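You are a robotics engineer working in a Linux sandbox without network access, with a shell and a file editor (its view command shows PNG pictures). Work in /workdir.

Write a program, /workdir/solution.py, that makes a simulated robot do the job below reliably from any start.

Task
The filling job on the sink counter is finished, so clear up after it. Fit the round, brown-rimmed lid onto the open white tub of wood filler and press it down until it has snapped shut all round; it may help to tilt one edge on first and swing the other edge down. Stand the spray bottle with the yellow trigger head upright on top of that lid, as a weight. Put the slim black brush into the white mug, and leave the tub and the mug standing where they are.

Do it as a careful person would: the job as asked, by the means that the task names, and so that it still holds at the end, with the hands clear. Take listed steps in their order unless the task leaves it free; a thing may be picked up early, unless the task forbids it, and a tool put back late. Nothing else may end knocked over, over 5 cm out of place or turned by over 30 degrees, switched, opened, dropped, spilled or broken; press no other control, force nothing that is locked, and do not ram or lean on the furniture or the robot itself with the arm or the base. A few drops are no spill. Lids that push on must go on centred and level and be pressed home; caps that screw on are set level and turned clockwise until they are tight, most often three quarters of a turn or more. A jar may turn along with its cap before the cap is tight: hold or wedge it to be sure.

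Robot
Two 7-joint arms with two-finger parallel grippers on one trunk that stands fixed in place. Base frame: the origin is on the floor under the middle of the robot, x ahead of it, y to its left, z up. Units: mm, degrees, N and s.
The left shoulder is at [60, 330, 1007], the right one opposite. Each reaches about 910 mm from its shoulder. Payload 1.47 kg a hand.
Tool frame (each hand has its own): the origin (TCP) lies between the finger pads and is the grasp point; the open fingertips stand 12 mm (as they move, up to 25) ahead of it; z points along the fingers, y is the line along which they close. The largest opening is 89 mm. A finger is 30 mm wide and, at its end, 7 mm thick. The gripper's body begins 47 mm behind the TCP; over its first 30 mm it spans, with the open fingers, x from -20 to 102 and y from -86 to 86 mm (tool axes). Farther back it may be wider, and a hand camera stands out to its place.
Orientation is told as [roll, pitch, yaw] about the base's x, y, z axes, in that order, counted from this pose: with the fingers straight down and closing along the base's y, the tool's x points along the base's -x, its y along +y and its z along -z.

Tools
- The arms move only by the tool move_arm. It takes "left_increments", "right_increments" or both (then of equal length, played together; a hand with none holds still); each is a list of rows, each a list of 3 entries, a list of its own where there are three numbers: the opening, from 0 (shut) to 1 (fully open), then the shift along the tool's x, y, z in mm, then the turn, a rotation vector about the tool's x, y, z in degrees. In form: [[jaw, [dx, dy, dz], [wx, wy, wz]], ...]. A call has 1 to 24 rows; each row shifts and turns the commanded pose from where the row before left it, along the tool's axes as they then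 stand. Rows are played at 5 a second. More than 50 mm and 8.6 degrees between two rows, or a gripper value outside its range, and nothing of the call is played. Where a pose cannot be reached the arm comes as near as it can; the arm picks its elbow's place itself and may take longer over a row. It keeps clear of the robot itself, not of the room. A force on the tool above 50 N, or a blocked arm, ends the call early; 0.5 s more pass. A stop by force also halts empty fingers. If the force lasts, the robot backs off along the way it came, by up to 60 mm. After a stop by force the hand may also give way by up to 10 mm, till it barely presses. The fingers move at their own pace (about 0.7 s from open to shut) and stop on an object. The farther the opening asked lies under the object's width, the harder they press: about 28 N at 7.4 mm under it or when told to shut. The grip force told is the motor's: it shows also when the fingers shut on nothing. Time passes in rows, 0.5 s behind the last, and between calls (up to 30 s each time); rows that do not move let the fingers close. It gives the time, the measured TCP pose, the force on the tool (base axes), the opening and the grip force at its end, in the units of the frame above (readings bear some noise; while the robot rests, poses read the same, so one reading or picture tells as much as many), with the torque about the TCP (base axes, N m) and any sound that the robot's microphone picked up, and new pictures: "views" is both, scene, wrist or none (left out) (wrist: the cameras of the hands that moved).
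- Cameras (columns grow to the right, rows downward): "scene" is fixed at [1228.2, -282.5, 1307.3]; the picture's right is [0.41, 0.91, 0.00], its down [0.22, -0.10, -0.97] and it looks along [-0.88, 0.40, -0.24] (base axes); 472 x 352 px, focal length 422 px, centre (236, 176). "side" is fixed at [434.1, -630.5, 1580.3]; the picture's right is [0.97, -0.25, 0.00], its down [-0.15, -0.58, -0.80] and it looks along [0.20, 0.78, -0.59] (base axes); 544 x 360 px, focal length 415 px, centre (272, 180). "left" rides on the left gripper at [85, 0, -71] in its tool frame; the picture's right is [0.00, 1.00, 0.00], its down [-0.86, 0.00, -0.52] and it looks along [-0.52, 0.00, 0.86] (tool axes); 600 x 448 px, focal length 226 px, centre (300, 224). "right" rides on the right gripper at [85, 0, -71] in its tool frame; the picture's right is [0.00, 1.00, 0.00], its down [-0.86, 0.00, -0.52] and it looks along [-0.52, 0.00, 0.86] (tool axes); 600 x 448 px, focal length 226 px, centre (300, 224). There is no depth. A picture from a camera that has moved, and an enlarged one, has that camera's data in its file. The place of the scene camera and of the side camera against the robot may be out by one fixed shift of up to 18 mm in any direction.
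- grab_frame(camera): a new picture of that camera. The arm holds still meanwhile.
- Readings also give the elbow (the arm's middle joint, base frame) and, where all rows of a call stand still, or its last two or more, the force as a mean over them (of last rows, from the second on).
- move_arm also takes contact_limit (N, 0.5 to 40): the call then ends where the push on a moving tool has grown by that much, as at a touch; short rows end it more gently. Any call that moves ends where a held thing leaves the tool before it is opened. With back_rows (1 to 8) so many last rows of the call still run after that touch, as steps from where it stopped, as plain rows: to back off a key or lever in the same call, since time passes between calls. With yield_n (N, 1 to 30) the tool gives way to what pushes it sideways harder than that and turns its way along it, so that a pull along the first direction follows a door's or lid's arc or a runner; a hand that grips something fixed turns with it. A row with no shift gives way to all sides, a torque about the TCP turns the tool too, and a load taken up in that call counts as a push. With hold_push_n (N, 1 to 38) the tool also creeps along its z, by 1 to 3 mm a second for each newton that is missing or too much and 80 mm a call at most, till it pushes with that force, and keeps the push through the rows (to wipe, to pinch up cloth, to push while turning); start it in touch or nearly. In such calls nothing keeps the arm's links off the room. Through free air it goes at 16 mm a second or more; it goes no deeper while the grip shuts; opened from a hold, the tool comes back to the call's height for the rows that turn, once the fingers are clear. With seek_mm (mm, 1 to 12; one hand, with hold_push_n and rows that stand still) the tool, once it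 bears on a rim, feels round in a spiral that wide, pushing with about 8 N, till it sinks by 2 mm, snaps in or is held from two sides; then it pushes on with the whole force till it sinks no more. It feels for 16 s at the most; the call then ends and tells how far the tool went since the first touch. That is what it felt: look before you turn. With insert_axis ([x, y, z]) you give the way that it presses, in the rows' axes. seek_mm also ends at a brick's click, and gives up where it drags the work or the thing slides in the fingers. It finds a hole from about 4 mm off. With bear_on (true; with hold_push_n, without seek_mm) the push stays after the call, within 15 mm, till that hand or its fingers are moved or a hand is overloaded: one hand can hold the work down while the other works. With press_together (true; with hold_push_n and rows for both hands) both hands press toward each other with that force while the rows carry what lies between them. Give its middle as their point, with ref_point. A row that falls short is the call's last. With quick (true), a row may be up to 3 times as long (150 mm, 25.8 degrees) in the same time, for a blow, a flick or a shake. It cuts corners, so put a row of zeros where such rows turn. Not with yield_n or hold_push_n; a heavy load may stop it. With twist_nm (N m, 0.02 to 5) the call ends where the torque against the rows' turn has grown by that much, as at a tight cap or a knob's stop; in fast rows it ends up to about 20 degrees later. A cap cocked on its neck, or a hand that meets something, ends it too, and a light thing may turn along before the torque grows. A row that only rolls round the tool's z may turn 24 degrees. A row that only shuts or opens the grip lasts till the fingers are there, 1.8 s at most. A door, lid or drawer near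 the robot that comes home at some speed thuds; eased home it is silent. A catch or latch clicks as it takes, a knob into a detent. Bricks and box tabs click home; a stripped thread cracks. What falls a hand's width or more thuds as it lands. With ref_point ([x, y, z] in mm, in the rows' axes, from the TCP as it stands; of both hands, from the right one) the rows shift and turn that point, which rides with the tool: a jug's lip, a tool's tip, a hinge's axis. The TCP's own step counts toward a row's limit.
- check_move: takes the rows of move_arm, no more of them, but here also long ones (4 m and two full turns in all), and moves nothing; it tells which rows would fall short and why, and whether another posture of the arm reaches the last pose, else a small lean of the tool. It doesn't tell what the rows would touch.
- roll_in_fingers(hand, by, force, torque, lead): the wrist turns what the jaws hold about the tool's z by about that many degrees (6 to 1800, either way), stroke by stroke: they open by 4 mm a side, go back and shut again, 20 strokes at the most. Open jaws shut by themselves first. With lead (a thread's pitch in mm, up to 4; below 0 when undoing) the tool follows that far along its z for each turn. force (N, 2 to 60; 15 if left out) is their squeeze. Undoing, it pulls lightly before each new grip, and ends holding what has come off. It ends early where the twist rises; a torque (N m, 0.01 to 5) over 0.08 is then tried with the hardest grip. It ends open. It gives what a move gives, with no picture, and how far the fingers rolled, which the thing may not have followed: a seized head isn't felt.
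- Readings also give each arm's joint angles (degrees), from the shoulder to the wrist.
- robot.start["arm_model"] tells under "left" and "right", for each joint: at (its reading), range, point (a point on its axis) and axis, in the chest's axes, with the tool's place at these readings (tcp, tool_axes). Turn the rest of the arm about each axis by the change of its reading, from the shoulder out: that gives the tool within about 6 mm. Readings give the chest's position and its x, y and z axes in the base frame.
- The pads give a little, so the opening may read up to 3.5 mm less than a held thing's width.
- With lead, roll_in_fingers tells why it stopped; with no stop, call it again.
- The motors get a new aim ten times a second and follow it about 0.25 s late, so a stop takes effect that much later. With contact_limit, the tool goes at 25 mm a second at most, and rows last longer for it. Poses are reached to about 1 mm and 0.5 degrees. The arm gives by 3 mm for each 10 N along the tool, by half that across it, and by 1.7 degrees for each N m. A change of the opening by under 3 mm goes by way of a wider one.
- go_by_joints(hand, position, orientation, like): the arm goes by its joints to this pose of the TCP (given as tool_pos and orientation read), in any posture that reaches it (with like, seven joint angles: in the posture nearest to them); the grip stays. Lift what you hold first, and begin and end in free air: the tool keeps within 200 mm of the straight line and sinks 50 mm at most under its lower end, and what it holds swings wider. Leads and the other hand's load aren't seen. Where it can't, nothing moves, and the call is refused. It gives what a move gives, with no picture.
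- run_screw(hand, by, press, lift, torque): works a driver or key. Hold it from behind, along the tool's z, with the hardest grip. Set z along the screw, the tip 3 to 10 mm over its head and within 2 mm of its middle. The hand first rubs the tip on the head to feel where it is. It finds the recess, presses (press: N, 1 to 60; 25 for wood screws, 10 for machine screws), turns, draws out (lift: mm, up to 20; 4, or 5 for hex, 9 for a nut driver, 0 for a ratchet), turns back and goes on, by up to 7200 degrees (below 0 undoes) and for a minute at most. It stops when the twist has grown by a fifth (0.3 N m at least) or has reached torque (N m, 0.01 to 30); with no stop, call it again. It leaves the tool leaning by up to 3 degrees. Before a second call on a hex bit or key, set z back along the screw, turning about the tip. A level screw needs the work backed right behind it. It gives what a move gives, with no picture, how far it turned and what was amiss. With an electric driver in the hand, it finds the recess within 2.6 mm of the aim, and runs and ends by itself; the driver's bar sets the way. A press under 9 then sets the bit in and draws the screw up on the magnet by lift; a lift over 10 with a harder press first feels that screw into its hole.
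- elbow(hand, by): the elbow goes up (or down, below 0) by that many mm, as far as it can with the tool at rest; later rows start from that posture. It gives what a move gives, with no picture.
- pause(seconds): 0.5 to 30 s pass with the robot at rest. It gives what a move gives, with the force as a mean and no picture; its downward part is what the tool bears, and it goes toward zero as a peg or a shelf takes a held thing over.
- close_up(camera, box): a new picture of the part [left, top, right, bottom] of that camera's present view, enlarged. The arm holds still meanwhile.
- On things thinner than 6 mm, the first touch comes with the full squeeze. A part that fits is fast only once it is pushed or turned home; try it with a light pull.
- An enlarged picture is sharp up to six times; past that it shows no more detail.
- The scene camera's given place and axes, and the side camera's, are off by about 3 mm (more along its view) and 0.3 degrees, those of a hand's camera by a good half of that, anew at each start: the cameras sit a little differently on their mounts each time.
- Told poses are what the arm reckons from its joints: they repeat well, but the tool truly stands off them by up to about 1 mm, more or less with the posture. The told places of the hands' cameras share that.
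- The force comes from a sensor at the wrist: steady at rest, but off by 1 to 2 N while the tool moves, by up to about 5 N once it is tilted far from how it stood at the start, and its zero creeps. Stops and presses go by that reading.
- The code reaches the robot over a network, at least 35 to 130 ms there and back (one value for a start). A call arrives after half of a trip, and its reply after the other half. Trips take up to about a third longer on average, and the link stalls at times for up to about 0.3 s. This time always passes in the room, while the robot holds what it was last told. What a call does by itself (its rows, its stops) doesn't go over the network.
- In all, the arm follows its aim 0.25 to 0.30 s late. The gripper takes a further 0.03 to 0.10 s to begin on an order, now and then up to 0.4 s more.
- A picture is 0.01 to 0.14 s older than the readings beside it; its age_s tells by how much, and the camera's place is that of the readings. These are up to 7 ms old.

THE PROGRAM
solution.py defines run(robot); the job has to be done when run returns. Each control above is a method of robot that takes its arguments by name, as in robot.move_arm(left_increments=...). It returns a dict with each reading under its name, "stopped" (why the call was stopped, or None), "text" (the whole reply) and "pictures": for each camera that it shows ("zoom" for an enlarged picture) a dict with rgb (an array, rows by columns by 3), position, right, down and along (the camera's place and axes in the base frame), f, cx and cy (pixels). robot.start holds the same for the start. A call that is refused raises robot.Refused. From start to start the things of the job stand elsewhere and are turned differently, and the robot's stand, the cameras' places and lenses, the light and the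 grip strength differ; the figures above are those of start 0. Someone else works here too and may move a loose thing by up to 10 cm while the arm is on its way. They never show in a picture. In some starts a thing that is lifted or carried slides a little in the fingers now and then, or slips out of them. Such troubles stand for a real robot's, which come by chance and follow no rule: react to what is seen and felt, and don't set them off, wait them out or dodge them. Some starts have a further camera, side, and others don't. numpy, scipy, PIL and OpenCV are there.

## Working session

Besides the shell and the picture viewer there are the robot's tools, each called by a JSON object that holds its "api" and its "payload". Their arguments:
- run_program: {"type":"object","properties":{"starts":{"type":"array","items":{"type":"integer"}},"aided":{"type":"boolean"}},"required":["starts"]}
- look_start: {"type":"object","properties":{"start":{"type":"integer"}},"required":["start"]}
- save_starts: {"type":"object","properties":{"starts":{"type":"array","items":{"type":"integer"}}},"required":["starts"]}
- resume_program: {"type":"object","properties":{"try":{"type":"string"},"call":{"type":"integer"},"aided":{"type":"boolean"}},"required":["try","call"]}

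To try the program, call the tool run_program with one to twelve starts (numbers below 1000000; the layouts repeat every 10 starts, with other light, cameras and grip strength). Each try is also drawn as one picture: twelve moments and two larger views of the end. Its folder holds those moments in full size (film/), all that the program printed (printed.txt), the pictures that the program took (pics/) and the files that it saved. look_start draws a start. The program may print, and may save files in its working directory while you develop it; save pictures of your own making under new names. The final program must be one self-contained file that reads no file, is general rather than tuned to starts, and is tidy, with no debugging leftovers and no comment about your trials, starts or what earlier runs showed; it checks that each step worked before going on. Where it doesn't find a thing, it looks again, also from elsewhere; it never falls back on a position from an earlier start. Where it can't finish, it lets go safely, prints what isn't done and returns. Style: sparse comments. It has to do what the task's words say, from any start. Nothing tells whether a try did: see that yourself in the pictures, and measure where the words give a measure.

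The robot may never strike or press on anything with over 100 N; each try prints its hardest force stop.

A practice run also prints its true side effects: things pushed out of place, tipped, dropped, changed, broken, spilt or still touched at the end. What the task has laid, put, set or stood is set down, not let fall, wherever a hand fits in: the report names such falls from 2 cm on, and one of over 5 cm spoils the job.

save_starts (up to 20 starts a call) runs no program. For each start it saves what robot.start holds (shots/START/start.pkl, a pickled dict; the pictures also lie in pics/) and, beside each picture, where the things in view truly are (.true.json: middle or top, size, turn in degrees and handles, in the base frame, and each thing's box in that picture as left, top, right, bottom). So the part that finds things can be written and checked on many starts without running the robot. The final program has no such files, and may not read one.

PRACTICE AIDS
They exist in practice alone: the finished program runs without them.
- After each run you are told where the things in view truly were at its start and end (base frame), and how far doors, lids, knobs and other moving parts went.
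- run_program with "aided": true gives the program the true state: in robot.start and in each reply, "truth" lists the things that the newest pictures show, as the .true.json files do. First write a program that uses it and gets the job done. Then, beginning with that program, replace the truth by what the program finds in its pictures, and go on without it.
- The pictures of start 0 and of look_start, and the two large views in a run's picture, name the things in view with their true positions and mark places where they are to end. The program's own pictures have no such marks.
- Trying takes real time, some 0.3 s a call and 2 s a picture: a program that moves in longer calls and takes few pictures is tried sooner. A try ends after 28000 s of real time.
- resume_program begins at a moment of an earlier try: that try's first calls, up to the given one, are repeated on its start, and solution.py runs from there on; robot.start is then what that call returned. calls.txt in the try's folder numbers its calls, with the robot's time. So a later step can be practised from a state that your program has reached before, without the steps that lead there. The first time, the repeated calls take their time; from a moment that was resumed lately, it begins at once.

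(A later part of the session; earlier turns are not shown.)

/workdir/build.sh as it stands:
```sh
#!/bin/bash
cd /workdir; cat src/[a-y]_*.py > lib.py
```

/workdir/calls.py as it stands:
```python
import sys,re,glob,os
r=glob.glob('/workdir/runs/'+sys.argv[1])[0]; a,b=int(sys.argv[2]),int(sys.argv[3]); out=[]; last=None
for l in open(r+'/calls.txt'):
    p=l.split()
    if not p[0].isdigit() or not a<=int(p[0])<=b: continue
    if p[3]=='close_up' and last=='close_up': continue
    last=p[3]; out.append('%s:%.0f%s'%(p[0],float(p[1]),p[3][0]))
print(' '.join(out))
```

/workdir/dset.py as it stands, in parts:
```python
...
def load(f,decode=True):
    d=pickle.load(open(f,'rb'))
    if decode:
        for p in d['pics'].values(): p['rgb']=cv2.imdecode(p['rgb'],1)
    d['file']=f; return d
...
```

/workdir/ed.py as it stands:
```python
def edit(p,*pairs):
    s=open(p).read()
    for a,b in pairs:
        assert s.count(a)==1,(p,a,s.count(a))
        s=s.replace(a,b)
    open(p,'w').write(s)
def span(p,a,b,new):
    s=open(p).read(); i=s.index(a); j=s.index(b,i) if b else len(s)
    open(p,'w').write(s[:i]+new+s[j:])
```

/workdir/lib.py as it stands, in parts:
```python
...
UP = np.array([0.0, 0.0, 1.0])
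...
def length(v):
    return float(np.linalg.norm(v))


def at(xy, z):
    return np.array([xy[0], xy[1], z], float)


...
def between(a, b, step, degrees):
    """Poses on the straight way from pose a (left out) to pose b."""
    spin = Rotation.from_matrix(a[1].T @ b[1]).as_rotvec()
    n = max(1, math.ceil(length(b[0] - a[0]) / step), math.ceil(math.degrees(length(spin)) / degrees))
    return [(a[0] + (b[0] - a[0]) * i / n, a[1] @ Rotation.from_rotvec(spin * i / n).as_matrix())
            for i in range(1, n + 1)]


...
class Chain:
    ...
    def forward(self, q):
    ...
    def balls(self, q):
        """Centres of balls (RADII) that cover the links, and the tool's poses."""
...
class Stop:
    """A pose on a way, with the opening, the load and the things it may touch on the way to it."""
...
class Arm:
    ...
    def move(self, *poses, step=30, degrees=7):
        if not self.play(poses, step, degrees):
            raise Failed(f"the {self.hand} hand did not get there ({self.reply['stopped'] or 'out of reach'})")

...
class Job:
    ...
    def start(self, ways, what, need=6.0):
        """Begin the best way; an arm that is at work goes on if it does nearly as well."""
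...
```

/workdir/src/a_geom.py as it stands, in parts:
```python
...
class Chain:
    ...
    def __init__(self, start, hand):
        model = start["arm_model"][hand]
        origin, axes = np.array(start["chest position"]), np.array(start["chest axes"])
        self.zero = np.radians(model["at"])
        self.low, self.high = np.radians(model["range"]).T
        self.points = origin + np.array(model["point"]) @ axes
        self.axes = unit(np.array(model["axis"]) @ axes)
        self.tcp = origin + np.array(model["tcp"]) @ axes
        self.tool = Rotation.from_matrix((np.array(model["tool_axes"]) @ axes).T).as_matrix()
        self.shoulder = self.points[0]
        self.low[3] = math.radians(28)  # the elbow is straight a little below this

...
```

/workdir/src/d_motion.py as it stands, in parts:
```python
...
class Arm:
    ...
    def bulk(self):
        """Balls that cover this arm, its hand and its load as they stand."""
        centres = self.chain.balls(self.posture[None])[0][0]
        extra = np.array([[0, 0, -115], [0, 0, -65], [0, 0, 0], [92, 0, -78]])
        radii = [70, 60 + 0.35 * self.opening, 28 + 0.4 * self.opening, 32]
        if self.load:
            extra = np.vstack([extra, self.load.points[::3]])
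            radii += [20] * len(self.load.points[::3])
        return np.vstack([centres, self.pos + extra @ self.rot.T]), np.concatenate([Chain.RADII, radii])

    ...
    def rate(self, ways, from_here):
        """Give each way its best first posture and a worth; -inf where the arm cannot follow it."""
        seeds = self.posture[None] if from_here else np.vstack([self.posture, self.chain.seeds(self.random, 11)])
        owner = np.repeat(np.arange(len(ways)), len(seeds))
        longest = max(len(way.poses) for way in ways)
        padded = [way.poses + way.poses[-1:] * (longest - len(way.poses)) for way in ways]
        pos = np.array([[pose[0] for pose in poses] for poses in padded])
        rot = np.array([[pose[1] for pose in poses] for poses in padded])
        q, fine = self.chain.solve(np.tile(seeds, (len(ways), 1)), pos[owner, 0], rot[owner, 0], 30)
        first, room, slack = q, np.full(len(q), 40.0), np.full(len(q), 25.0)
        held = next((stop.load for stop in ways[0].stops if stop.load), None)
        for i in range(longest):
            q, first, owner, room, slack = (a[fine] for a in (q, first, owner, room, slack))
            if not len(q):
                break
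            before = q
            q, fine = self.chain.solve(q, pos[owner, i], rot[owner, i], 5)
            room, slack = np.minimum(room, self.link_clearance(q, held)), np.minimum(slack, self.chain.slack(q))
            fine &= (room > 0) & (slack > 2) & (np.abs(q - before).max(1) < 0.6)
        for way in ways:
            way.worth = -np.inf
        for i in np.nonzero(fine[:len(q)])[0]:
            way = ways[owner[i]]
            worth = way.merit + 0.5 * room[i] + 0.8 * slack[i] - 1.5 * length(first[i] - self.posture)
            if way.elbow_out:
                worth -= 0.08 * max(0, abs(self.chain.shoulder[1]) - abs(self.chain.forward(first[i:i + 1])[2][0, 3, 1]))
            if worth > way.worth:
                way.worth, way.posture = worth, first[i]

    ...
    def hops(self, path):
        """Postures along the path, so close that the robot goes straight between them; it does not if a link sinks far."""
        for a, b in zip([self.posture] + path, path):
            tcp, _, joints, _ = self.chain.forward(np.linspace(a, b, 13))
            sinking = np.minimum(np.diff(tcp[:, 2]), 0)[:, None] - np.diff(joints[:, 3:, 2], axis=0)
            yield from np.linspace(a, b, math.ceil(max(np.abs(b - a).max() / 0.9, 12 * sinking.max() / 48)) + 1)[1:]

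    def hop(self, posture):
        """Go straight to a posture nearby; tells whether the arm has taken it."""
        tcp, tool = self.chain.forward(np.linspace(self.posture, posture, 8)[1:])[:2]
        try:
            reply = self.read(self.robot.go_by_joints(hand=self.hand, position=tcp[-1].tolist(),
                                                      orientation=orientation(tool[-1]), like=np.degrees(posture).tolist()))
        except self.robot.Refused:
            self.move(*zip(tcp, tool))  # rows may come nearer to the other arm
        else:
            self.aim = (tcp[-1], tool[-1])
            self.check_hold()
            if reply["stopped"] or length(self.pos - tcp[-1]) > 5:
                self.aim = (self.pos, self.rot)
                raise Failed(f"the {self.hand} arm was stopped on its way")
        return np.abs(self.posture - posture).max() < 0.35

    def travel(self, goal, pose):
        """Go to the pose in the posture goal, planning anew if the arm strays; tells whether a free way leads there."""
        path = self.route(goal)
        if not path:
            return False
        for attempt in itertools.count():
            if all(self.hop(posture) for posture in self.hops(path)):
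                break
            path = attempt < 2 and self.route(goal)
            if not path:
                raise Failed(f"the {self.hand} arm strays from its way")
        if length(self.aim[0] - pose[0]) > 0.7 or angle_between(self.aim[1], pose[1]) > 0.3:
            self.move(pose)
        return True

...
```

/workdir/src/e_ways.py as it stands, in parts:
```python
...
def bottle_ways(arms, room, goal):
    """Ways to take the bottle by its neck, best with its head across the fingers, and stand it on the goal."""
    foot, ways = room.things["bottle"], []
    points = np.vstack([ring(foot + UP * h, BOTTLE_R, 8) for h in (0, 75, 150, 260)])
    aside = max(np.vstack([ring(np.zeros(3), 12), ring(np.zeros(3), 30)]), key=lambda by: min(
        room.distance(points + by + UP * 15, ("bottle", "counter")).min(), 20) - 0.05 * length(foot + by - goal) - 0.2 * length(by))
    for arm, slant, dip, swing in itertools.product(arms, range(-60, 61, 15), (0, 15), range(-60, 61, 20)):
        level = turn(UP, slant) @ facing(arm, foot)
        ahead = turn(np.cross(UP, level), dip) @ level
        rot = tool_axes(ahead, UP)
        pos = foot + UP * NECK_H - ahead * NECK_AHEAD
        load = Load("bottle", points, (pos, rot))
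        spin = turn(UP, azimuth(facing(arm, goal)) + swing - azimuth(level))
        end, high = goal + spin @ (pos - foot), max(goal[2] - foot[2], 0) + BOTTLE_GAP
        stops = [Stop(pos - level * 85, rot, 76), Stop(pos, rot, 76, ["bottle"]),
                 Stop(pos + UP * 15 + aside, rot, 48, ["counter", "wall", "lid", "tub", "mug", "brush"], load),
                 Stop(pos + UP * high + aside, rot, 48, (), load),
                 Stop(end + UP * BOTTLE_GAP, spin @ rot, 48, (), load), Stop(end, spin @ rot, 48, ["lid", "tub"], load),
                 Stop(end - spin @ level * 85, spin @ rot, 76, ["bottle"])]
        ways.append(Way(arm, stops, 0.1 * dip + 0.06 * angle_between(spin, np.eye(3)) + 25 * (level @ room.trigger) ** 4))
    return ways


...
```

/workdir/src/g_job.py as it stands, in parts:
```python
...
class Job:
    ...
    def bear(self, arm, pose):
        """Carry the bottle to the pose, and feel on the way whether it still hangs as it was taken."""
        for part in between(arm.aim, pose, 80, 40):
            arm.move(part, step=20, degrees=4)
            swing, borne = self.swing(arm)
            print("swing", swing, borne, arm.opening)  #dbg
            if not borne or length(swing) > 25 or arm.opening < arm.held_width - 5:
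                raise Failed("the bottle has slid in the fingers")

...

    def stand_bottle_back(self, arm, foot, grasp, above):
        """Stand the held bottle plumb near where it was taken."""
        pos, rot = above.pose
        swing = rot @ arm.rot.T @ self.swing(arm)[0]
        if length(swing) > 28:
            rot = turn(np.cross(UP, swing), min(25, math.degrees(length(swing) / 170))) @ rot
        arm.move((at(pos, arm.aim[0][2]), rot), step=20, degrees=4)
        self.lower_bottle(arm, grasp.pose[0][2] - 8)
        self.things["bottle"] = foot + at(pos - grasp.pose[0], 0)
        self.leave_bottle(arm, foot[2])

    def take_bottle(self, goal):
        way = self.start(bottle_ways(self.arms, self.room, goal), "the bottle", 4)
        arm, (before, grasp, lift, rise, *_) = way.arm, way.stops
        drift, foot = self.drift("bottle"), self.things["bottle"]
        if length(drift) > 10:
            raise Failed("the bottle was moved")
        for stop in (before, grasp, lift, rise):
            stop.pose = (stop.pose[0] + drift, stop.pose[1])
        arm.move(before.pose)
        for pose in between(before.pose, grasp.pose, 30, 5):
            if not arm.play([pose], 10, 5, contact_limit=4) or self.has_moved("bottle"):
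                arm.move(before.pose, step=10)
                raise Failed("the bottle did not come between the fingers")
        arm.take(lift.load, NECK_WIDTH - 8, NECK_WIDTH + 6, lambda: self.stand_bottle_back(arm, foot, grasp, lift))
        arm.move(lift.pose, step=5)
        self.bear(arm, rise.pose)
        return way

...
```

```bash
cd /workdir; for r in runs/070_*; do echo == $r; grep -B1 -v '^step' $r/log.txt | grep -v '^--' | cut -c1-330 | sed 's/\.  */ /g; s/  */ /g; s/it found no way there; nothing moved//; s/hand out of reach, approached as far as the arm can//'; done
```

```text
== runs/070_start93
step 9 pinch 132s
REFUSED left [ 64 21 36 130 -98 99 57.] [ 62 33 28 114 -110 93 51.] [ 328 -216 950.] 
REFUSED left [ 39 45 56 115 -124 108 44.] [ 62 33 28 114 -110 93 51.] [ 328 -216 950.] 
REFUSED left [ 38 46 57 115 -126 109 43.] [ 62 33 28 114 -110 93 51.] [ 328 -216 950.] 
9 pinch the left arm strays from its way []
REFUSED left [ 37 47 59 115 -127 110 43.] [ 16 24 86 138 -105 109 48.] [ 260 -104 1020.] 
step 12 bottle 189s
OFF right [ 8 -0 16 81 8 84 70.] [32 -3 1 90 17 60 50.] [13 -3 19 89 18 60 49.] [ 514 24 1242.] 1.3 s
step 25 pinch 370s
OFF left [ 15 -4 32 97 -39 104 86.] [ 34 2 26 102 -55 102 76.] [ 21 2 39 102 -55 103 76.] [ 443 90 1141.] 1.2 s
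REFUSED left [ 51 12 35 113 -85 98 54.] [ 63 17 35 119 -99 94 42.] [ 257 -193 1051.] 
25 pinch the left hand did not get there (out of reach) ['left : row 3 (row 3: the arm would meet the other arm; short by 13.0 mm and 3.0 degrees)']
step 41 pinch 592s
REFUSED left [ 49 10 47 129 -98 92 45.] [ 54 35 37 114 -114 97 49.] [ 328 -216 950.] 
41 pinch the left hand did not get there (out of reach) ['left : row 5 (row 5: the arm would meet the other arm; short by 6.0 mm and 0.0 degrees)']
== runs/070_start94
step 1 pinch 18s
1 pinch no free way to pinch []
step 9 pinch 104s
9 pinch no free way to pinch []
step 17 pinch 170s
17 pinch no free way to pinch []
step 24 touch 222s
OFF right [ 64 -64 -53 150 -121 82 -69.] [ 69 -60 -36 117 -82 107 -109.] [ 50 -49 -34 118 -71 90 -112.] [ 434 -550 1231.] 1.9 s
step 25 pinch 232s
25 pinch no free way to pinch []
step 28 bottle 243s
OFF right [ 59 -62 -54 113 -30 80 -109.] [ 52 -74 -48 129 -19 54 -73.] [ 19 -46 -40 128 30 57 -110.] [ 449 -424 1224.] 2.0 s
step 29 left 257s
OFF right [ 36 -81 -59 153 2 8 -59.] [ 8 -85 -48 150 5 25 -53.] [ -60 -42 -17 143 82 77 -102.] [ 326 -580 1246.] 2.7 s
OFF right [-37 -58 -28 146 54 59 -85.] [-19 -68 -36 148 36 46 -73.] [-38 -57 -28 145 55 59 -87.] [ 302 -560 1227.] 0.8 s
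OFF right [-38 -57 -28 145 55 59 -87.] [ -5 -77 -42 149 21 35 -63.] [-53 -48 -21 143 69 70 -96.] [ 308 -572 1235.] 1.2 s
OFF right [-39 -58 -28 145 52 60 -86.] [-16 -71 -38 148 31 43 -70.] [-44 -54 -26 144 59 63 -90.] [ 296 -569 1230.] 1.0 s
29 left the right arm strays from its way []
step 33 pinch 317s
33 pinch no free way to pinch []
step 38 brush 352s
OFF right [ 83 -57 -16 83 -49 138 -143.] [ 82 -59 -37 102 -49 118 -106.] [ 66 -50 -38 104 -39 108 -115.] [ 395 -434 1202.] 1.4 s
step 41 pinch 384s
41 pinch no free way to pinch []
step 44 bottle 395s
OFF right [ 69 -64 -30 109 -26 91 -120.] [ 66 -67 -35 118 -20 76 -111.] [ 52 -58 -34 118 -6 73 -123.] [ 394 -308 1263.] 1.2 s
OFF right [ 52 -58 -34 118 -6 73 -123.] [ 62 -69 -39 126 -13 61 -103.] [ 42 -55 -35 126 12 61 -124.] [ 415 -294 1255.] 1.2 s
== runs/070_start95
step 33 pinch 419s
OFF left [ 48 -5 12 114 -45 91 98.] [ 69 2 5 120 -61 91 85.] [ 54 2 19 120 -62 91 85.] [ 381 14 1042.] 1.2 s
step 41 pinch 532s
REFUSED left [ 70 20 30 129 -96 97 56.] [ 65 30 24 115 -109 90 52.] [ 333 -208 950.] 
step 44 bottle 574s
OFF left [ 40 -2 12 102 -60 107 128.] [ 56 2 2 107 -71 107 123.] [ 43 2 15 107 -72 107 124.] [ 473 132 1177.] 1.4 s
== runs/070_start98
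step 12 bottle 135s
OFF left [ 58 7 -1 98 -50 91 110.] [ 74 3 -14 110 -66 97 116.] [ 61 3 0 110 -66 97 116.] [ 464 80 1123.] 1.3 s
OFF left [ 61 3 0 110 -66 97 116.] [ 83 -0 -17 122 -82 103 122.] [ 63 -1 3 122 -82 103 122.] [ 450 92 1147.] 1.2 s
step 17 pinch 184s
REFUSED left [ 75 9 19 131 -102 83 50.] [ 75 28 14 116 -110 83 54.] [ 305 -231 950.] 
REFUSED left [ 57 32 34 117 -116 92 51.] [ 75 28 14 116 -110 83 54.] [ 305 -231 950.] 
REFUSED left [ 55 33 36 117 -117 93 51.] [ 75 28 14 116 -110 83 54.] [ 305 -231 950.] 
17 pinch the left arm strays from its way []
step 26 hooked 338s
REFUSED left [ 39 43 57 118 -128 104 45.] [ 20 19 77 113 -111 89 26.] [ 289 -226 1166.] 
26 hooked the left hand did not get there (out of reach) ['left : row 1 (row 1: the arm would meet the other arm; short by 8.0 mm and 0.0 degrees)']
step 31 drop 404s
OFF right [ 110 -67 -36 112 -53 96 -158.] [ 131 -67 -56 87 -47 90 -114.] [ 124 -56 -64 88 -33 82 -122.] [ 539 -125 1200.] 1.5 s
step 44 bottle 569s
OFF right [ -7 7 3 54 19 110 12.] [-22 -0 15 54 21 114 57.] [ -8 -0 0 54 21 114 57.] [ 468 -289 1353.] 1.7 s
```

```bash
cd /workdir; python - <<'E'
from ed import *
p='src/d_motion.py'
edit(p,("""        centres = self.chain.balls(self.posture[None])[0][0]
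        extra = np.array([[0, 0, -115], [0, 0, -65], [0, 0, 0], [92, 0, -78]])
        radii = [70, 60 + 0.35 * self.opening, 28 + 0.4 * self.opening, 32]
""","""        centres = self.chain.balls(self.posture[None])[0][0]
        housing = centres[:2] + self.chain.forward(self.posture[None])[3][0, 1] * 60
        extra = np.array([[0, 0, -115], [0, 0, -65], [0, 0, 0], [92, 0, -78]])
        radii = [50, 45, 70, 60 + 0.35 * self.opening, 28 + 0.4 * self.opening, 32]
"""),("np.vstack([centres, self.pos + extra @ self.rot.T])","np.vstack([centres, housing, self.pos + extra @ self.rot.T])"),
("abs(self.chain.shoulder[1]) - abs(self.chain.forward(first[i:i + 1])[2][0, 3, 1]))","abs(self.chain.shoulder[1]) + 60 - abs(self.chain.forward(first[i:i + 1])[2][0, 3, 1]))"),
('''"""Go straight to a posture nearby; tells whether the arm has taken it."""''','''"""Go straight to a posture nearby; tells whether the links have come where they should."""'''),
("        return np.abs(self.posture - posture).max() < 0.35\n","        return np.ptp(self.chain.balls(np.array([self.posture, posture]))[0], axis=0).max() < 40\n"),
("""            if all(self.hop(posture) for posture in self.hops(path)):
                break
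""","""            kept = all(self.hop(posture) for posture in self.hops(path))
            if kept or length(self.pos - pose[0]) < 5 and np.abs(self.posture - goal).max() < 0.7:
                break
"""))
E
./build.sh; sed -n 1,60p t_plan.py | tail -12; sed -n 60,80p t_plan.py
```

```text
            shut(job); w=best_ways(bottle_ways(job.arms,job.room,job.things['tub']+UP*SHUT_H),4)
            out=(w[0].arm.hand,len(w),round(w[0].worth),'head',round(azimuth(w[0].stops[1].pose[1][:,2])-job.room.counter.degrees)) if w else 'FAIL'
        if what in('lid','flip'):
            job.room.upturned=what=='flip'
            if k: moved=('lid','tub')[k%2]; shuffle(job,moved,rng)
            try:
                spot=job.pinch_spot(); f=UP*LID_H+job.room.counter.inward*10; a=best_ways(fingertip_ways(job.arms,[job.things['lid']+f,spot+f],['lid'])); d=length(spot-job.things['lid'])
                job.things['lid']=spot; w=best_ways(lid_ways(job.arms,job.room,spot),3); shut(job); m=job.things['lid']+UP*LID_H
                b=best_ways(fingertip_ways(job.arms,[m,*ring(m,44,4)],['lid','tub']))
                out=(round(d),[(x[0].arm.hand,round(x[0].worth)) if x else 'FAIL' for x in (a,w,b)],w and round(azimuth(w[0].stops[1].pose[1][:,2])-azimuth(job.room.counter.inward)),len(w))
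            except Failed as e: out='FAIL %s'%e
        print(s,moved,moved and job.room.counter.local(job.things[moved])[:2],out,'%.0fs'%(time.time()-t0),flush=True)
        print(s,moved,moved and job.room.counter.local(job.things[moved])[:2],out,'%.0fs'%(time.time()-t0),flush=True)
```

```bash
cd /workdir; grep -n "did not get there" -B6 -A8 runs/061_start90/log.txt | cut -c1-200 | head -70; python calls.py 061_start90 190 300
```

```text
36-  262s #172 L25 bottle 16 [665.3 209.1 944.7] moved 2 merit 1.04 sc27/27 ri72/100 le72/100 err [ 3.3  2.1 -0.3] 0.3s
37-  265s #177 L26 bottle 16 [665.8 209.3 944.7] moved 1 merit 0.95 sc20/20 ri69/100 le70/100 err [ 3.8  2.3 -0.3] 0.2s
38-  267s #181 L27 bottle 16 [666.1 209.5 944.7] moved 1 merit 0.94 sc16/16 ri72/100 le70/100 err [ 4.1  2.5 -0.3] 0.2s
39-  270s #185 L28 bottle 16 [666.3 209.4 944.7] moved 1 merit 0.78 sc13/16 ri58/88 le67/100 err [ 4.3  2.4 -0.3] 0.3s
40->> 279s #190 swing [3.3 5.9 0. ] True 49.6
41->> 281s #192 swing [-2.2 -5.   0. ] True 49.6
42:>> 282s #193 the right hand did not get there (out of reach)
43->> 297s #199 lowered 8.400104722897368 [-0.1  0.4 -0.8] 49.6
44-  314s #211 L29 tub 16 [ 685.1 -106.2  944.7] moved 1 merit 0.83 sc46/56 ri40/43 le40/48 err [ 1.1  1.8 -0.3] 0.2s
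45-  314s #214 L30 mug 16 [758.5  36.7 944.7] moved 0 merit 1.57 sc64/80 ri82/92 le92/100 err [ 1.1  2.1 -0.3] 0.1s
46-  314s #217 L31 bottle 16 [658.7 197.2 944.7] moved 2 merit 1.04 sc69/100 ri61/100 le63/100 err [ 0.7 -1.8 -0.3] 0.2s
47-  314s #220 L32 lid 16 [ 685.6 -105.8 1027.2] moved 0 merit 1.22 sc33/74 ri80/100 le90/100 err [ 1.6  2.2 -1.1] 0.2s
48-  314s #223 L33 bottle 16 [660.  199.3 944.7] moved 2 merit 1.09 sc71/100 ri59/100 le68/100 err [ 2.   0.3 -0.3] 0.2s
49-  314s #226 L34 mug 16 [758.7  36.8 944.7] moved 0 merit 1.56 sc64/80 ri82/92 le90/100 err [ 1.3  2.2 -0.3] 0.1s
50-  332s #233 L35 bottle 16 [661.4 199.9 944.7] moved 2 merit 0.99 sc27/27 ri69/100 le70/100 err [ 3.4  0.9 -0.3] 0.3s
51-  335s #238 L36 bottle 16 [661.9 199.7 944.7] moved 1 merit 0.82 sc20/27 ri71/100 le57/100 err [ 3.9  0.7 -0.3] 0.2s
52-  338s #242 L37 bottle 16 [662.1 199.8 944.7] moved 1 merit 0.87 sc18/23 ri72/97 le63/100 err [ 4.1  0.8 -0.3] 0.3s
53-  340s #246 L38 bottle 16 [660.9 197.8 944.7] moved 2 merit 0.67 sc16/20 ri53/81 le57/100 err [ 2.9 -1.2 -0.3] 0.3s
54->> 348s #251 swing [-3.9 -6.6  0. ] True 49.6
55->> 352s #253 swing [5.6 8.1 0. ] True 49.6
56:>> 352s #254 the right hand did not get there (out of reach)
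57->> 368s #260 lowered 8.600100853031336 [-0.7  0.7 -0.7] 49.6
58-  385s #272 L39 tub 16 [ 685.1 -106.   944.7] moved 1 merit 0.78 sc46/56 ri34/40 le40/48 err [ 1.1  2.  -0.3] 0.2s
59-  385s #275 L40 mug 16 [758.3  36.8 944.7] moved 0 merit 1.55 sc66/81 ri79/92 le90/100 err [ 0.9  2.2 -0.3] 0.1s
60-  385s #278 L41 bottle 16 [660.3 186.5 944.7] moved 2 merit 1.07 sc68/100 ri66/100 le62/100 err [ 0.3 -0.5 -0.3] 0.2s
61-  385s #281 L42 lid 16 [ 685.7 -105.6 1027.2] moved 0 merit 1.23 sc33/74 ri79/100 le92/100 err [ 1.7  2.4 -1.1] 0.1s
62-  385s #284 L43 bottle 16 [661.4 188.3 944.7] moved 2 merit 1.04 sc68/100 ri56/100 le69/100 err [ 1.4  1.3 -0.3] 0.3s
63-  385s #287 L44 mug 16 [758.7  36.8 944.7] moved 0 merit 1.53 sc64/80 ri78/92 le91/100 err [ 1.3  2.2 -0.3] 0.1s
64-  410s #296 L45 bottle 16 [664.1 188.5 944.7] moved 3 merit 1.13 sc67/100 ri69/100 le65/100 err [ 4.1  1.5 -0.3] 0.2s
190:279p 191:280m 192:281p 193:282m 194:284p 195:284m 196:290m 197:295m 198:296m 199:297p 200:298p 201:301m 202:302p 203:305m 204:306g 205:309g 206:311g 207:313g 208:314m 209:314c 227:325m 228:327g 229:329g 230:332g 231:332c 234:334m 235:335m 236:335c 239:338m 240:338c 243:340m 244:340c 247:342p 248:344m 249:346m 250:347m 251:348p 252:350m 253:352p 254:352m 255:354p 256:355m 257:360m 258:366m 259:367m 260:368p 261:369p 262:371m 263:372p 264:374m 265:377g 266:379g 267:381g 268:384g 269:385m 270:385c 288:396m 289:400g 290:404m 291:407g 292:409g 293:410g 294:411c 297:412m 298:415m 299:415c
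```

```bash
cd /workdir; cat > solution.py <<'E'
def run(robot):
    print([l for l in robot.start['text'].split('\n') if l.startswith(('right_t','right_o','right_j','right_e','right h','left_t','left_j'))])
E
python - <<'E'
import pickle,numpy as np
np.set_printoptions(precision=0,suppress=True)
for k in (28,38,46):
    d=pickle.load(open('/workdir/runs/061_start90/look_%03d.pkl'%k,'rb'))
    for h,a in d['arms'].items(): print(k,h,a['pos'],np.degrees(a['posture']),a['rot'][:,2]*10)
E
```

```text
28 right [ 659.  200. 1128.] [ 50.  53. -39.  68. -38. -49.  62.] [6. 8. 0.]
28 left [ 287.  202. 1355.] [  86.  -51.  -10.   99.  -35.  102. -149.] [ 5. -3. -8.]
38 right [ 656.  191. 1128.] [ 60.  61. -64.  69. -30. -56.  77.] [6. 8. 0.]
38 left [ 287.  202. 1355.] [  86.  -51.  -10.   99.  -35.  102. -149.] [ 5. -3. -8.]
46 right [ 613.  145. 1129.] [-95. -52. 107. 104. -17. -50.  61.] [ 8.  7. -0.]
46 left [ 287.  202. 1355.] [  86.  -51.  -10.   99.  -35.  102. -149.] [ 5. -3. -8.]
```

{"api": "resume_program", "payload": {"try": "061_start90", "call": 193}}

```text
start 90: the program ran to its end; ended at 282 s after 0 calls; force stops 0; side effects: spray bottle is still touched; picture: runs/071_start90/film.png
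truly, at the start (base frame, mm): wood filler tub middle [685.0, -109.0, 990.0], turned 164.0 degrees; spray bottle of green cleaner middle [662.0, 207.0, 1064.0], turned -45.0 degrees; lid middle [581.0, -213.0, 950.0], turned -45.0 degrees; black detail brush middle [638.0, 60.0, 949.0], turned -123.0 degrees; enamel mug middle [768.0, 24.0, 985.0], turned -45.0 degrees; spray trigger middle [642.0, 228.0, 1196.0], turned to -0.0 degrees (shut 0.0, open 18.0); spray head middle [657.0, 213.0, 1100.0], turned -45.0 degrees
truly, at the end (base frame, mm): wood filler tub middle [684.0, -108.0, 990.0], turned 163.0 degrees; spray bottle of green cleaner middle [657.0, 196.0, 1195.0], turned -45.0 degrees; lid middle [684.0, -108.0, 1033.0], turned -45.0 degrees; black detail brush middle [638.0, 60.0, 949.0], turned -123.0 degrees; enamel mug middle [768.0, 24.0, 985.0], turned -45.0 degrees; spray trigger middle [637.0, 217.0, 1327.0], turned to -0.0 degrees (shut 0.0, open 18.0); spray head middle [652.0, 202.0, 1231.0], turned -45.0 degrees
truly, parts that move: spray trigger turns from 0 (shut) to 18 (open) degrees: -0 at the start, -0 to -0 on the way, -0 at the end; swing spout turns from -35 (shut) to 70 (open) degrees: 0 at the start, 0 to 0 on the way, 0 at the end; hot tap turns from 0 (shut) to 85 (open) degrees: 0 at the start, 0 to 0 on the way, 0 at the end; cold tap turns from 0 (shut) to 85 (open) degrees: 0 at the start, 0 to 0 on the way, 0 at the end
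['left_tool_pos: [287.2, 201.8, 1354.8]', 'left_joint angles: [85.5, -51.1, -10.5, 98.8, -34.9, 101.5, -148.9]', 'right_tool_pos: [652.3, 189.5, 1259.7]', 'right_orientation: [-9.4, 89.8, -132.8]', 'right_opening: 49.6', 'right_joint angles: [33.4, 49.8, -18.7, 33.5, -88.0, -34.4, 104.7]', 'right_elbow: [283.0, -203.0, 1158.0]', 'right hand out of reach, approached as far as the arm can: row 1 (row 1: the arm is stretched; short by 10.0 mm and 0.0 degrees)']
```

```bash
cd /workdir; export OMP_NUM_THREADS=1; sed -i 's/self.low\[3\] = math.radians(28)  # the elbow is straight a little below this/self.low[3] = math.radians(35)  # the arm is stretched a little below this/' src/a_geom.py; ./build.sh; (timeout 550 python t_plan.py lid 3 1 0 10 > o1.txt 2>&1 &  timeout 550 python t_plan.py bottle 4 1 0 10 > o2.txt 2>&1; wait); cat o1.txt o2.txt | cut -c1-150
```

```text
0   (107, [('right', 52), ('left', 55), ('right', 64)], 0, 50) 6s
0 tub [-15. 302.] (107, [('right', 52), ('left', 55), ('right', 68)], 0, 48) 5s
0 lid [ 27. 325.] (83, [('right', 51), ('left', 55), ('right', 64)], 0, 59) 5s
1   (58, [('right', 52), ('left', 55), ('right', 67)], 0, 37) 6s
1 tub [-11. 356.] (58, [('right', 52), ('left', 55), ('right', 65)], 0, 39) 5s
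1 lid [ 29. 327.] (78, [('right', 52), ('left', 50), ('right', 67)], -7, 24) 6s
2   (82, [('right', 52), ('left', 55), ('right', 68)], 0, 41) 5s
2 tub [-14. 370.] (82, [('right', 52), ('left', 55), ('right', 67)], 0, 39) 6s
2 lid [ 19. 347.] (86, [('right', 52), ('left', 55), ('right', 68)], 0, 56) 6s
3   (52, [('right', 53), ('left', 55), ('right', 69)], 0, 35) 6s
3 tub [-31. 350.] (52, [('right', 53), ('left', 53), ('right', 66)], -7, 33) 6s
3 lid [ 28. 288.] (44, [('right', 53), ('left', 48), ('right', 69)], -7, 16) 5s
4   (154, [('right', 50), ('right', 41), ('right', 74)], -7, 11) 22s
4 tub [-17. 282.] (126, [('right', 51), ('left', 36), ('right', 75)], -21, 5) 20s
4 lid [ 33. 326.] (123, [('right', 50), ('right', 42), ('right', 74)], -14, 15) 22s
5   (99, [('right', 52), ('left', 55), ('right', 68)], 0, 35) 6s
5 tub [-27. 359.] (99, [('right', 52), ('left', 55), ('right', 68)], 0, 34) 6s
5 lid [ 28. 337.] (47, [('right', 53), ('left', 55), ('right', 68)], 0, 35) 6s
6   (105, [('right', 52), ('left', 55), ('right', 68)], 0, 35) 5s
6 tub [-34. 355.] (105, [('right', 52), ('left', 55), ('right', 68)], 0, 34) 6s
6 lid [ 24. 330.] (45, [('right', 52), ('left', 55), ('right', 68)], 0, 46) 7s
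7   (103, [('right', 51), ('left', 55), ('right', 64)], 0, 47) 6s
7 tub [ 19. 377.] (103, [('right', 51), ('left', 55), ('right', 61)], 0, 47) 5s
7 lid [ 20. 324.] (63, [('right', 52), ('left', 55), ('right', 64)], 0, 38) 5s
8   (97, [('right', 53), ('left', 50), ('right', 69)], -7, 22) 5s
8 tub [ 14. 375.] (97, [('right', 53), ('left', 50), ('right', 64)], -7, 19) 6s
8 lid [ 28. 333.] (51, [('right', 53), ('left', 46), ('right', 69)], -7, 16) 5s
9   (55, [('right', 53), ('left', 55), ('right', 69)], 0, 34) 6s
9 tub [-27. 360.] (55, [('right', 53), ('left', 55), ('right', 68)], 0, 29) 5s
9 lid [  7. 309.] (52, [('right', 52), ('left', 55), ('right', 69)], 0, 47) 5s
0   ('right', 45, 55, 'head', 117) 4s
0 bottle [-256.  509.] ('right', 39, 55, 'head', 120) 4s
0 tub [  1. 374.] ('right', 47, 55, 'head', 117) 5s
0 bottle [-243.  495.] ('right', 39, 55, 'head', 119) 5s
1   ('right', 47, 56, 'head', 118) 5s
1 bottle [-209.  487.] ('right', 50, 56, 'head', 113) 5s
1 tub [ 16. 416.] ('right', 45, 55, 'head', 103) 5s
1 bottle [-228.  504.] ('right', 46, 56, 'head', 114) 5s
2   ('right', 45, 56, 'head', 118) 5s
2 bottle [-151.  524.] ('right', 50, 56, 'head', 126) 5s
2 tub [-14. 370.] ('right', 45, 55, 'head', 118) 5s
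2 bottle [-154.  504.] ('right', 50, 56, 'head', 126) 5s
3   ('right', 36, 56, 'head', 120) 6s
3 bottle [-177.  492.] ('right', 37, 56, 'head', 129) 5s
3 tub [-43. 303.] ('right', 37, 56, 'head', 135) 6s
3 bottle [-201.  530.] ('right', 45, 56, 'head', 116) 6s
4   ('right', 56, 56, 'head', 46) 5s
4 bottle [-159.  463.] ('right', 60, 57, 'head', 25) 4s
4 tub [-26. 303.] ('right', 56, 56, 'head', 46) 5s
4 bottle [-264.  468.] ('right', 60, 56, 'head', 52) 5s
5   ('right', 49, 55, 'head', 117) 6s
5 bottle [-174.  484.] ('right', 40, 56, 'head', 128) 4s
5 tub [-58. 344.] ('right', 46, 55, 'head', 117) 4s
5 bottle [-277.  504.] ('right', 40, 56, 'head', 121) 4s
6   ('right', 52, 55, 'head', 116) 4s
6 bottle [-298.  522.] ('right', 47, 56, 'head', 123) 5s
6 tub [-50. 375.] ('right', 55, 56, 'head', 131) 5s
6 bottle [-228.  483.] ('right', 41, 56, 'head', 117) 5s
7   ('right', 42, 55, 'head', 114) 5s
7 bottle [-188.  487.] ('right', 48, 55, 'head', 126) 5s
7 tub [ 23. 385.] ('right', 40, 55, 'head', 114) 5s
7 bottle [-228.  480.] ('right', 47, 55, 'head', 129) 4s
8   ('right', 42, 56, 'head', 117) 4s
8 bottle [-209.  451.] ('right', 39, 56, 'head', 130) 4s
8 tub [ 14. 375.] ('right', 48, 56, 'head', 132) 5s
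8 bottle [-251.  489.] ('right', 40, 56, 'head', 119) 6s
9   ('right', 38, 56, 'head', 120) 6s
9 bottle [-200.  511.] ('right', 39, 56, 'head', 130) 5s
9 tub [-27. 360.] ('right', 42, 56, 'head', 135) 5s
9 bottle [-209.  529.] ('right', 42, 56, 'head', 131) 6s
```

```bash
cd /workdir; grep -l "did not get there" runs/0[3-6]*/printed.txt | while read f; do echo $f $(grep -c "did not get there" $f) $(grep "did not get there" $f | head -2 | tr '\n' ' '); done; ls -d runs/0[4-6]*_start*[07] | tr '\n' ' '; python - <<'E'
import pickle,glob,numpy as np
from devworld import *
np.set_printoptions(precision=0,suppress=True)
for r in sorted(glob.glob('runs/0[56]*_start*[07]')):
    last=None
    for f in sorted(glob.glob(r+'/look_*.pkl')):
        d=pickle.load(open(f,'rb'))
        for h,a in d['arms'].items():
            if d['label']=='bottle' and 70<a['opening']<80 and abs(a['rot'][2,2])<.3: last=(h,a['pos'],np.degrees(a['posture']),a['rot'][:,2]*10)
    if last: print(r,*last)
E
```

```text
runs/045_start59/printed.txt 1 97s #81 the left hand did not get there (out of reach)
runs/051_start60/printed.txt 1 1142s #1010 the left hand did not get there (out of reach)
runs/051_start61/printed.txt 1 432s #323 the right hand did not get there (out of reach)
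runs/051_start67/printed.txt 1 924s #801 the right hand did not get there (out of reach)
runs/061_start90/printed.txt 2 282s #193 the right hand did not get there (out of reach) 352s #254 the right hand did not get there (out of reach)
runs/061_start93/printed.txt 2 112s #71 the left hand did not get there (out of reach) 139s #92 the left hand did not get there (out of reach)
runs/061_start95/printed.txt 1 145s #83 the left hand did not get there (out of reach)
runs/061_start96/printed.txt 1 143s #87 the left hand did not get there (out of reach)
runs/061_start98/printed.txt 1 323s #229 the right hand did not get there (stopped in row 21 (right hand): the force on the tool passed its limit at 65 N (the readings are from after the stop); the commanded pose is now the measured one)
runs/040_start100 runs/045_start57 runs/051_start60 runs/051_start67 runs/053_start70 runs/053_start77 runs/054_start110 runs/054_start117 runs/055_start110 runs/056_start110 runs/057_start80 runs/057_start87 runs/061_start90 runs/061_start97 runs/051_start60 left [ 604.  148. 1129.] [   5.   -8.   26.  130. -119.   50.  136.] [10.  2.  0.]
runs/051_start67 right [ 668.   94. 1128.] [-105.  -48.  115.  101.  -15.  -47.   54.] [ 8.  6. -0.]
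runs/053_start70 right [ 651.  201. 1129.] [-92. -67.  97.  88. -12. -25.  77.] [ 9.  5. -0.]
runs/053_start77 right [ 688.  165. 1128.] [  64.   37.  -39.   81.  142.   36. -124.] [6. 8. 0.]
runs/055_start110 right [ 657.  196. 1130.] [ -4.  70.  88.  87.  18. -25. -88.] [5. 8. 0.]
runs/057_start80 right [ 656.  200. 1129.] [ -4.  70.  88.  86.  18. -25. -88.] [ 5.  8. -0.]
runs/057_start87 right [ 688.  167. 1128.] [  64.   37.  -40.   80.  142.   36. -124.] [ 6.  8. -0.]
runs/061_start90 right [ 656.  182. 1128.] [-105.  -56.  113.   87.  -18.  -43.   65.] [ 8.  7. -0.]
runs/061_start97 right [ 667.  158. 1130.] [-87. -69.  90.  88. -32.  -4. 101.] [10.  2. -0.]
```

```bash
cd /workdir; python - <<'E'
from ed import *
edit('src/e_ways.py',("""        stops = [Stop(pos - level * 85, rot, 76), Stop(pos, rot, 76, ["bottle"]),
""","""        top = pos + UP * high + aside
        top -= level * np.clip(length(top - ahead * 250 - arm.chain.shoulder) - 570, 0, 60)  # so the arm is not stretched
        stops = [Stop(pos - level * 85, rot, 76), Stop(pos, rot, 76, ["bottle"]),
"""),("""                 Stop(pos + UP * high + aside, rot, 48, (), load),
""","""                 Stop(pos + UP * min(high, 100) + aside, rot, 48, (), load), Stop(top, rot, 48, (), load),
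"""))
edit('src/g_job.py',("""    def stand_bottle_back(self, arm, foot, grasp, above):
        \"\"\"Stand the held bottle plumb near where it was taken.\"\"\"
        pos, rot = above.pose
""","""    def stand_bottle_back(self, arm, foot, grasp, clear, rise):
        \"\"\"Stand the held bottle plumb near where it was taken, by way of the stops that it came by.\"\"\"
        (pos, rot), height = clear.pose, arm.aim[0][2]
"""),("""        arm.move((at(pos, arm.aim[0][2]), rot), step=20, degrees=4)
""","""        places = [at(rise.pose[0], height), pos] if height > pos[2] + 5 else [at(pos, height)]
        arm.move(*[(place, rot) for place in places], step=20, degrees=4)
"""),("(before, grasp, lift, rise, *_) = way.arm","(before, grasp, lift, clear, rise, *_) = way.arm"),
("for stop in (before, grasp, lift, rise):","for stop in (before, grasp, lift, clear, rise):"),
("self.stand_bottle_back(arm, foot, grasp, lift))","self.stand_bottle_back(arm, foot, grasp, clear, rise))"),
("        self.bear(arm, rise.pose)\n","        self.bear(arm, clear.pose)\n        self.bear(arm, rise.pose)\n"),
("between(arm.aim, pose, 80, 40)","between(arm.aim, pose, 90, 40)"))
E
./build.sh; grep -n "no free way\|slipped\|brush (" runs/061_start96/log.txt | head; grep -n "brush" runs/061_start96/log.txt | tail -22 | cut -c1-180; echo; grep -n "brush\|mug" runs/061_start99/log.txt | cut -c1-180 | sed -n '/in mug/,$p' | head -30
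```

```text
80:>> 454s #350 brush (1, 118, 0, -6, 1) left [-0.3  0.9 -0.5]
82:>> 465s #355 the brush slipped out of the fingers
90:>> 476s #383 no free way to the brush
96:>> 476s #398 no free way to the brush
102:>> 476s #413 no free way to the brush
108:>> 476s #428 no free way to the brush
114:>> 476s #443 no free way to the brush
120:>> 476s #458 no free way to the brush
126:>> 476s #473 no free way to the brush
77:  444s #340 L53 brush 16 [577.2 -11.  949.4] moved 0 merit 1.58 sc91/95 ri50/54 le90/100 err [ 0.9  1.9 -0.6] yaw 0 1.2s
78:  447s #344 L54 brush 16 [577.1 -11.2 949.4] moved 0 merit 1.28 sc69/75 ri44/50 le81/100 err [ 0.7  1.7 -0.6] yaw 0 1.0s
79:  454s #350 L55 brush 16 [577.2 -11.  949.4] moved 0 merit 1.08 sc68/75 ri31/40 le72/100 err [ 0.9  1.9 -0.6] yaw 0 1.2s
80:>> 454s #350 brush (1, 118, 0, -6, 1) left [-0.3  0.9 -0.5]
82:>> 465s #355 the brush slipped out of the fingers
87:  476s #377 L60 brush_in_mug False 0.12
88:  476s #380 L61 brush 380 [622.7 231.7 949.4] moved 303 merit 1.18 sc78/100 ri68/100 le60/100 err [-14.1 293.1  -0.6] BAD yaw 90 tilt 90 39.0s
89:  476s #383 L62 brush 16 [622.1 231.4 949.4] moved 1 merit 0.40 sc52/100 ri52/100 le19/100 err [-14.7 292.8  -0.6] BAD yaw -90 tilt 90 1.0s
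90:>> 476s #383 no free way to the brush
95:  476s #398 L67 brush 16 [622.6 231.7 949.4] moved 1 merit 0.58 sc60/100 ri52/100 le34/100 err [-14.2 293.1  -0.6] BAD yaw -89 tilt 90 1.0s
96:>> 476s #398 no free way to the brush
101:  476s #413 L72 brush 16 [622.4 231.8 949.4] moved 0 merit 0.65 sc60/100 ri53/100 le41/100 err [-14.4 293.3  -0.6] BAD yaw -89 tilt 90 0.8s
102:>> 476s #413 no free way to the brush
107:  476s #428 L77 brush 16 [622.6 231.8 949.4] moved 0 merit 0.59 sc63/100 ri51/100 le33/100 err [-14.2 293.2  -0.6] BAD yaw -89 tilt 90 0.9s
108:>> 476s #428 no free way to the brush
113:  476s #443 L82 brush 16 [622.9 231.7 949.4] moved 0 merit 0.65 sc61/100 ri52/100 le41/100 err [-13.9 293.2  -0.6] BAD yaw -89 tilt 90 1.0s
114:>> 476s #443 no free way to the brush
119:  476s #458 L87 brush 16 [623.  231.7 949.4] moved 0 merit 0.65 sc60/100 ri53/100 le41/100 err [-13.8 293.1  -0.6] BAD yaw -89 tilt 90 1.1s
120:>> 476s #458 no free way to the brush
125:  476s #473 L92 brush 16 [622.7 231.9 949.4] moved 0 merit 0.64 sc59/100 ri53/100 le40/100 err [-14.1 293.3  -0.6] BAD yaw -89 tilt 90 1.1s
126:>> 476s #473 no free way to the brush
134:>> 476s #488 Not done: putting the brush into the mug.

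68:>> 406s #306 in mug True [2.  1.6 1.3] 9.0
69:  406s #309 L45 mug 16 [736.3  -8.  944.6] moved 2 merit 0.23 sc11/16 ri32/45 le16/74 err [ 1.2  1.3 -0.4] 0.1s
70:  406s #312 L46 mug 130 [736.2  -7.9 944.6] moved 2 merit 0.27 sc13/16 ri34/45 le16/74 err [ 1.2  1.3 -0.4] 0.3s
71:  406s #315 L47 mug 16 [736.2  -8.  944.6] moved 0 merit 0.27 sc11/16 ri36/45 le17/74 err [ 1.2  1.2 -0.4] 0.1s
72:  424s #328 L48 mug 16 [737.2  -8.8 944.6] moved 2 merit 0.86 sc12/16 ri46/52 le77/100 err [ 2.2  0.4 -0.4] 0.1s
73:  424s #331 L49 brush_in_mug False 0.11
74:  428s #336 L50 brush_in_mug False 0.11
75:  434s #343 L51 brush_in_mug False 0.11
76:  440s #349 L52 brush_in_mug False 0.16
77:  444s #354 L53 brush_in_mug False 0.11
78:  448s #358 L54 brush_in_mug False 0.11
79:  452s #363 L55 brush_in_mug False 0.11
80:>> 455s #365 the brush is not seen in the mug
82:  455s #371 L57 mug 16 [737.8  -9.3 944.6] moved 1 merit 0.84 sc11/16 ri49/52 le73/100 err [ 2.8 -0.  -0.4] 0.1s
84:  455s #377 L59 mug 16 [738.2  -9.3 944.6] moved 0 merit 0.87 sc10/16 ri49/52 le77/100 err [ 3.2 -0.1 -0.4] 0.1s
85:  455s #380 L60 brush_in_mug False 0.11
86:  455s #383 L61 brush 380 [699.9 149.1 949.3] moved 276 merit 1.14 sc91/100 ri74/100 le36/100 err [-67.7 166.3  -0.7] BAD yaw -33 tilt 62 37.2s
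87:  455s #386 L62 brush 16 [698.9 149.3 949.3] moved 1 merit 0.41 sc55/100 ri52/100 le14/100 err [-68.7 166.5  -0.7] BAD yaw 140 tilt 62 1.0s
88:>> 455s #386 no free way to the brush
90:  455s #392 L64 mug 16 [738.2  -9.3 944.6] moved 0 merit 0.85 sc10/16 ri49/52 le75/100 err [ 3.2 -0.1 -0.4] 0.1s
92:  455s #398 L66 mug 16 [738.3  -9.4 944.6] moved 0 merit 0.87 sc13/16 ri48/52 le76/100 err [ 3.3 -0.2 -0.4] 0.1s
93:  455s #401 L67 brush 16 [698.6 149.  949.3] moved 0 merit 0.35 sc53/100 ri50/100 le13/100 err [-69.  166.2  -0.7] BAD yaw 140 tilt 62 1.0s
94:  455s #404 L68 brush 130 [699.2 149.6 949.3] moved 0 merit 0.48 sc60/100 ri54/100 le16/100 err [-68.5 166.7  -0.7] BAD yaw 140 tilt 62 7.9s
95:  455s #407 L69 brush 16 [698.8 149.2 949.3] moved 1 merit 0.38 sc55/100 ri50/100 le13/100 err [-68.8 166.4  -0.7] BAD yaw 140 tilt 62 0.7s
96:>> 455s #407 no free way to the brush
98:  455s #413 L71 mug 16 [738.3  -9.4 944.6] moved 0 merit 0.89 sc13/16 ri48/52 le77/100 err [ 3.3 -0.1 -0.4] 0.1s
100:  455s #419 L73 mug 16 [738.2  -9.2 944.6] moved 0 merit 0.88 sc13/16 ri49/52 le76/100 err [ 3.2  0.  -0.4] 0.1s
101:  455s #422 L74 brush 16 [698.7 149.1 949.3] moved 0 merit 0.36 sc53/100 ri51/100 le13/100 err [-68.9 166.2  -0.7] BAD yaw 140 tilt 62 1.1s
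102:  455s #425 L75 brush 130 [699.2 149.7 949.3] moved 1 merit 0.45 sc58/100 ri52/100 le16/100 err [-68.5 166.9  -0.7] BAD yaw 139 tilt 62 8.8s
103:  455s #428 L76 brush 16 [699.  149.4 949.3] moved 0 merit 0.38 sc54/100 ri51/100 le13/100 err [-68.7 166.5  -0.7] BAD yaw 140 tilt 62 1.1s
```

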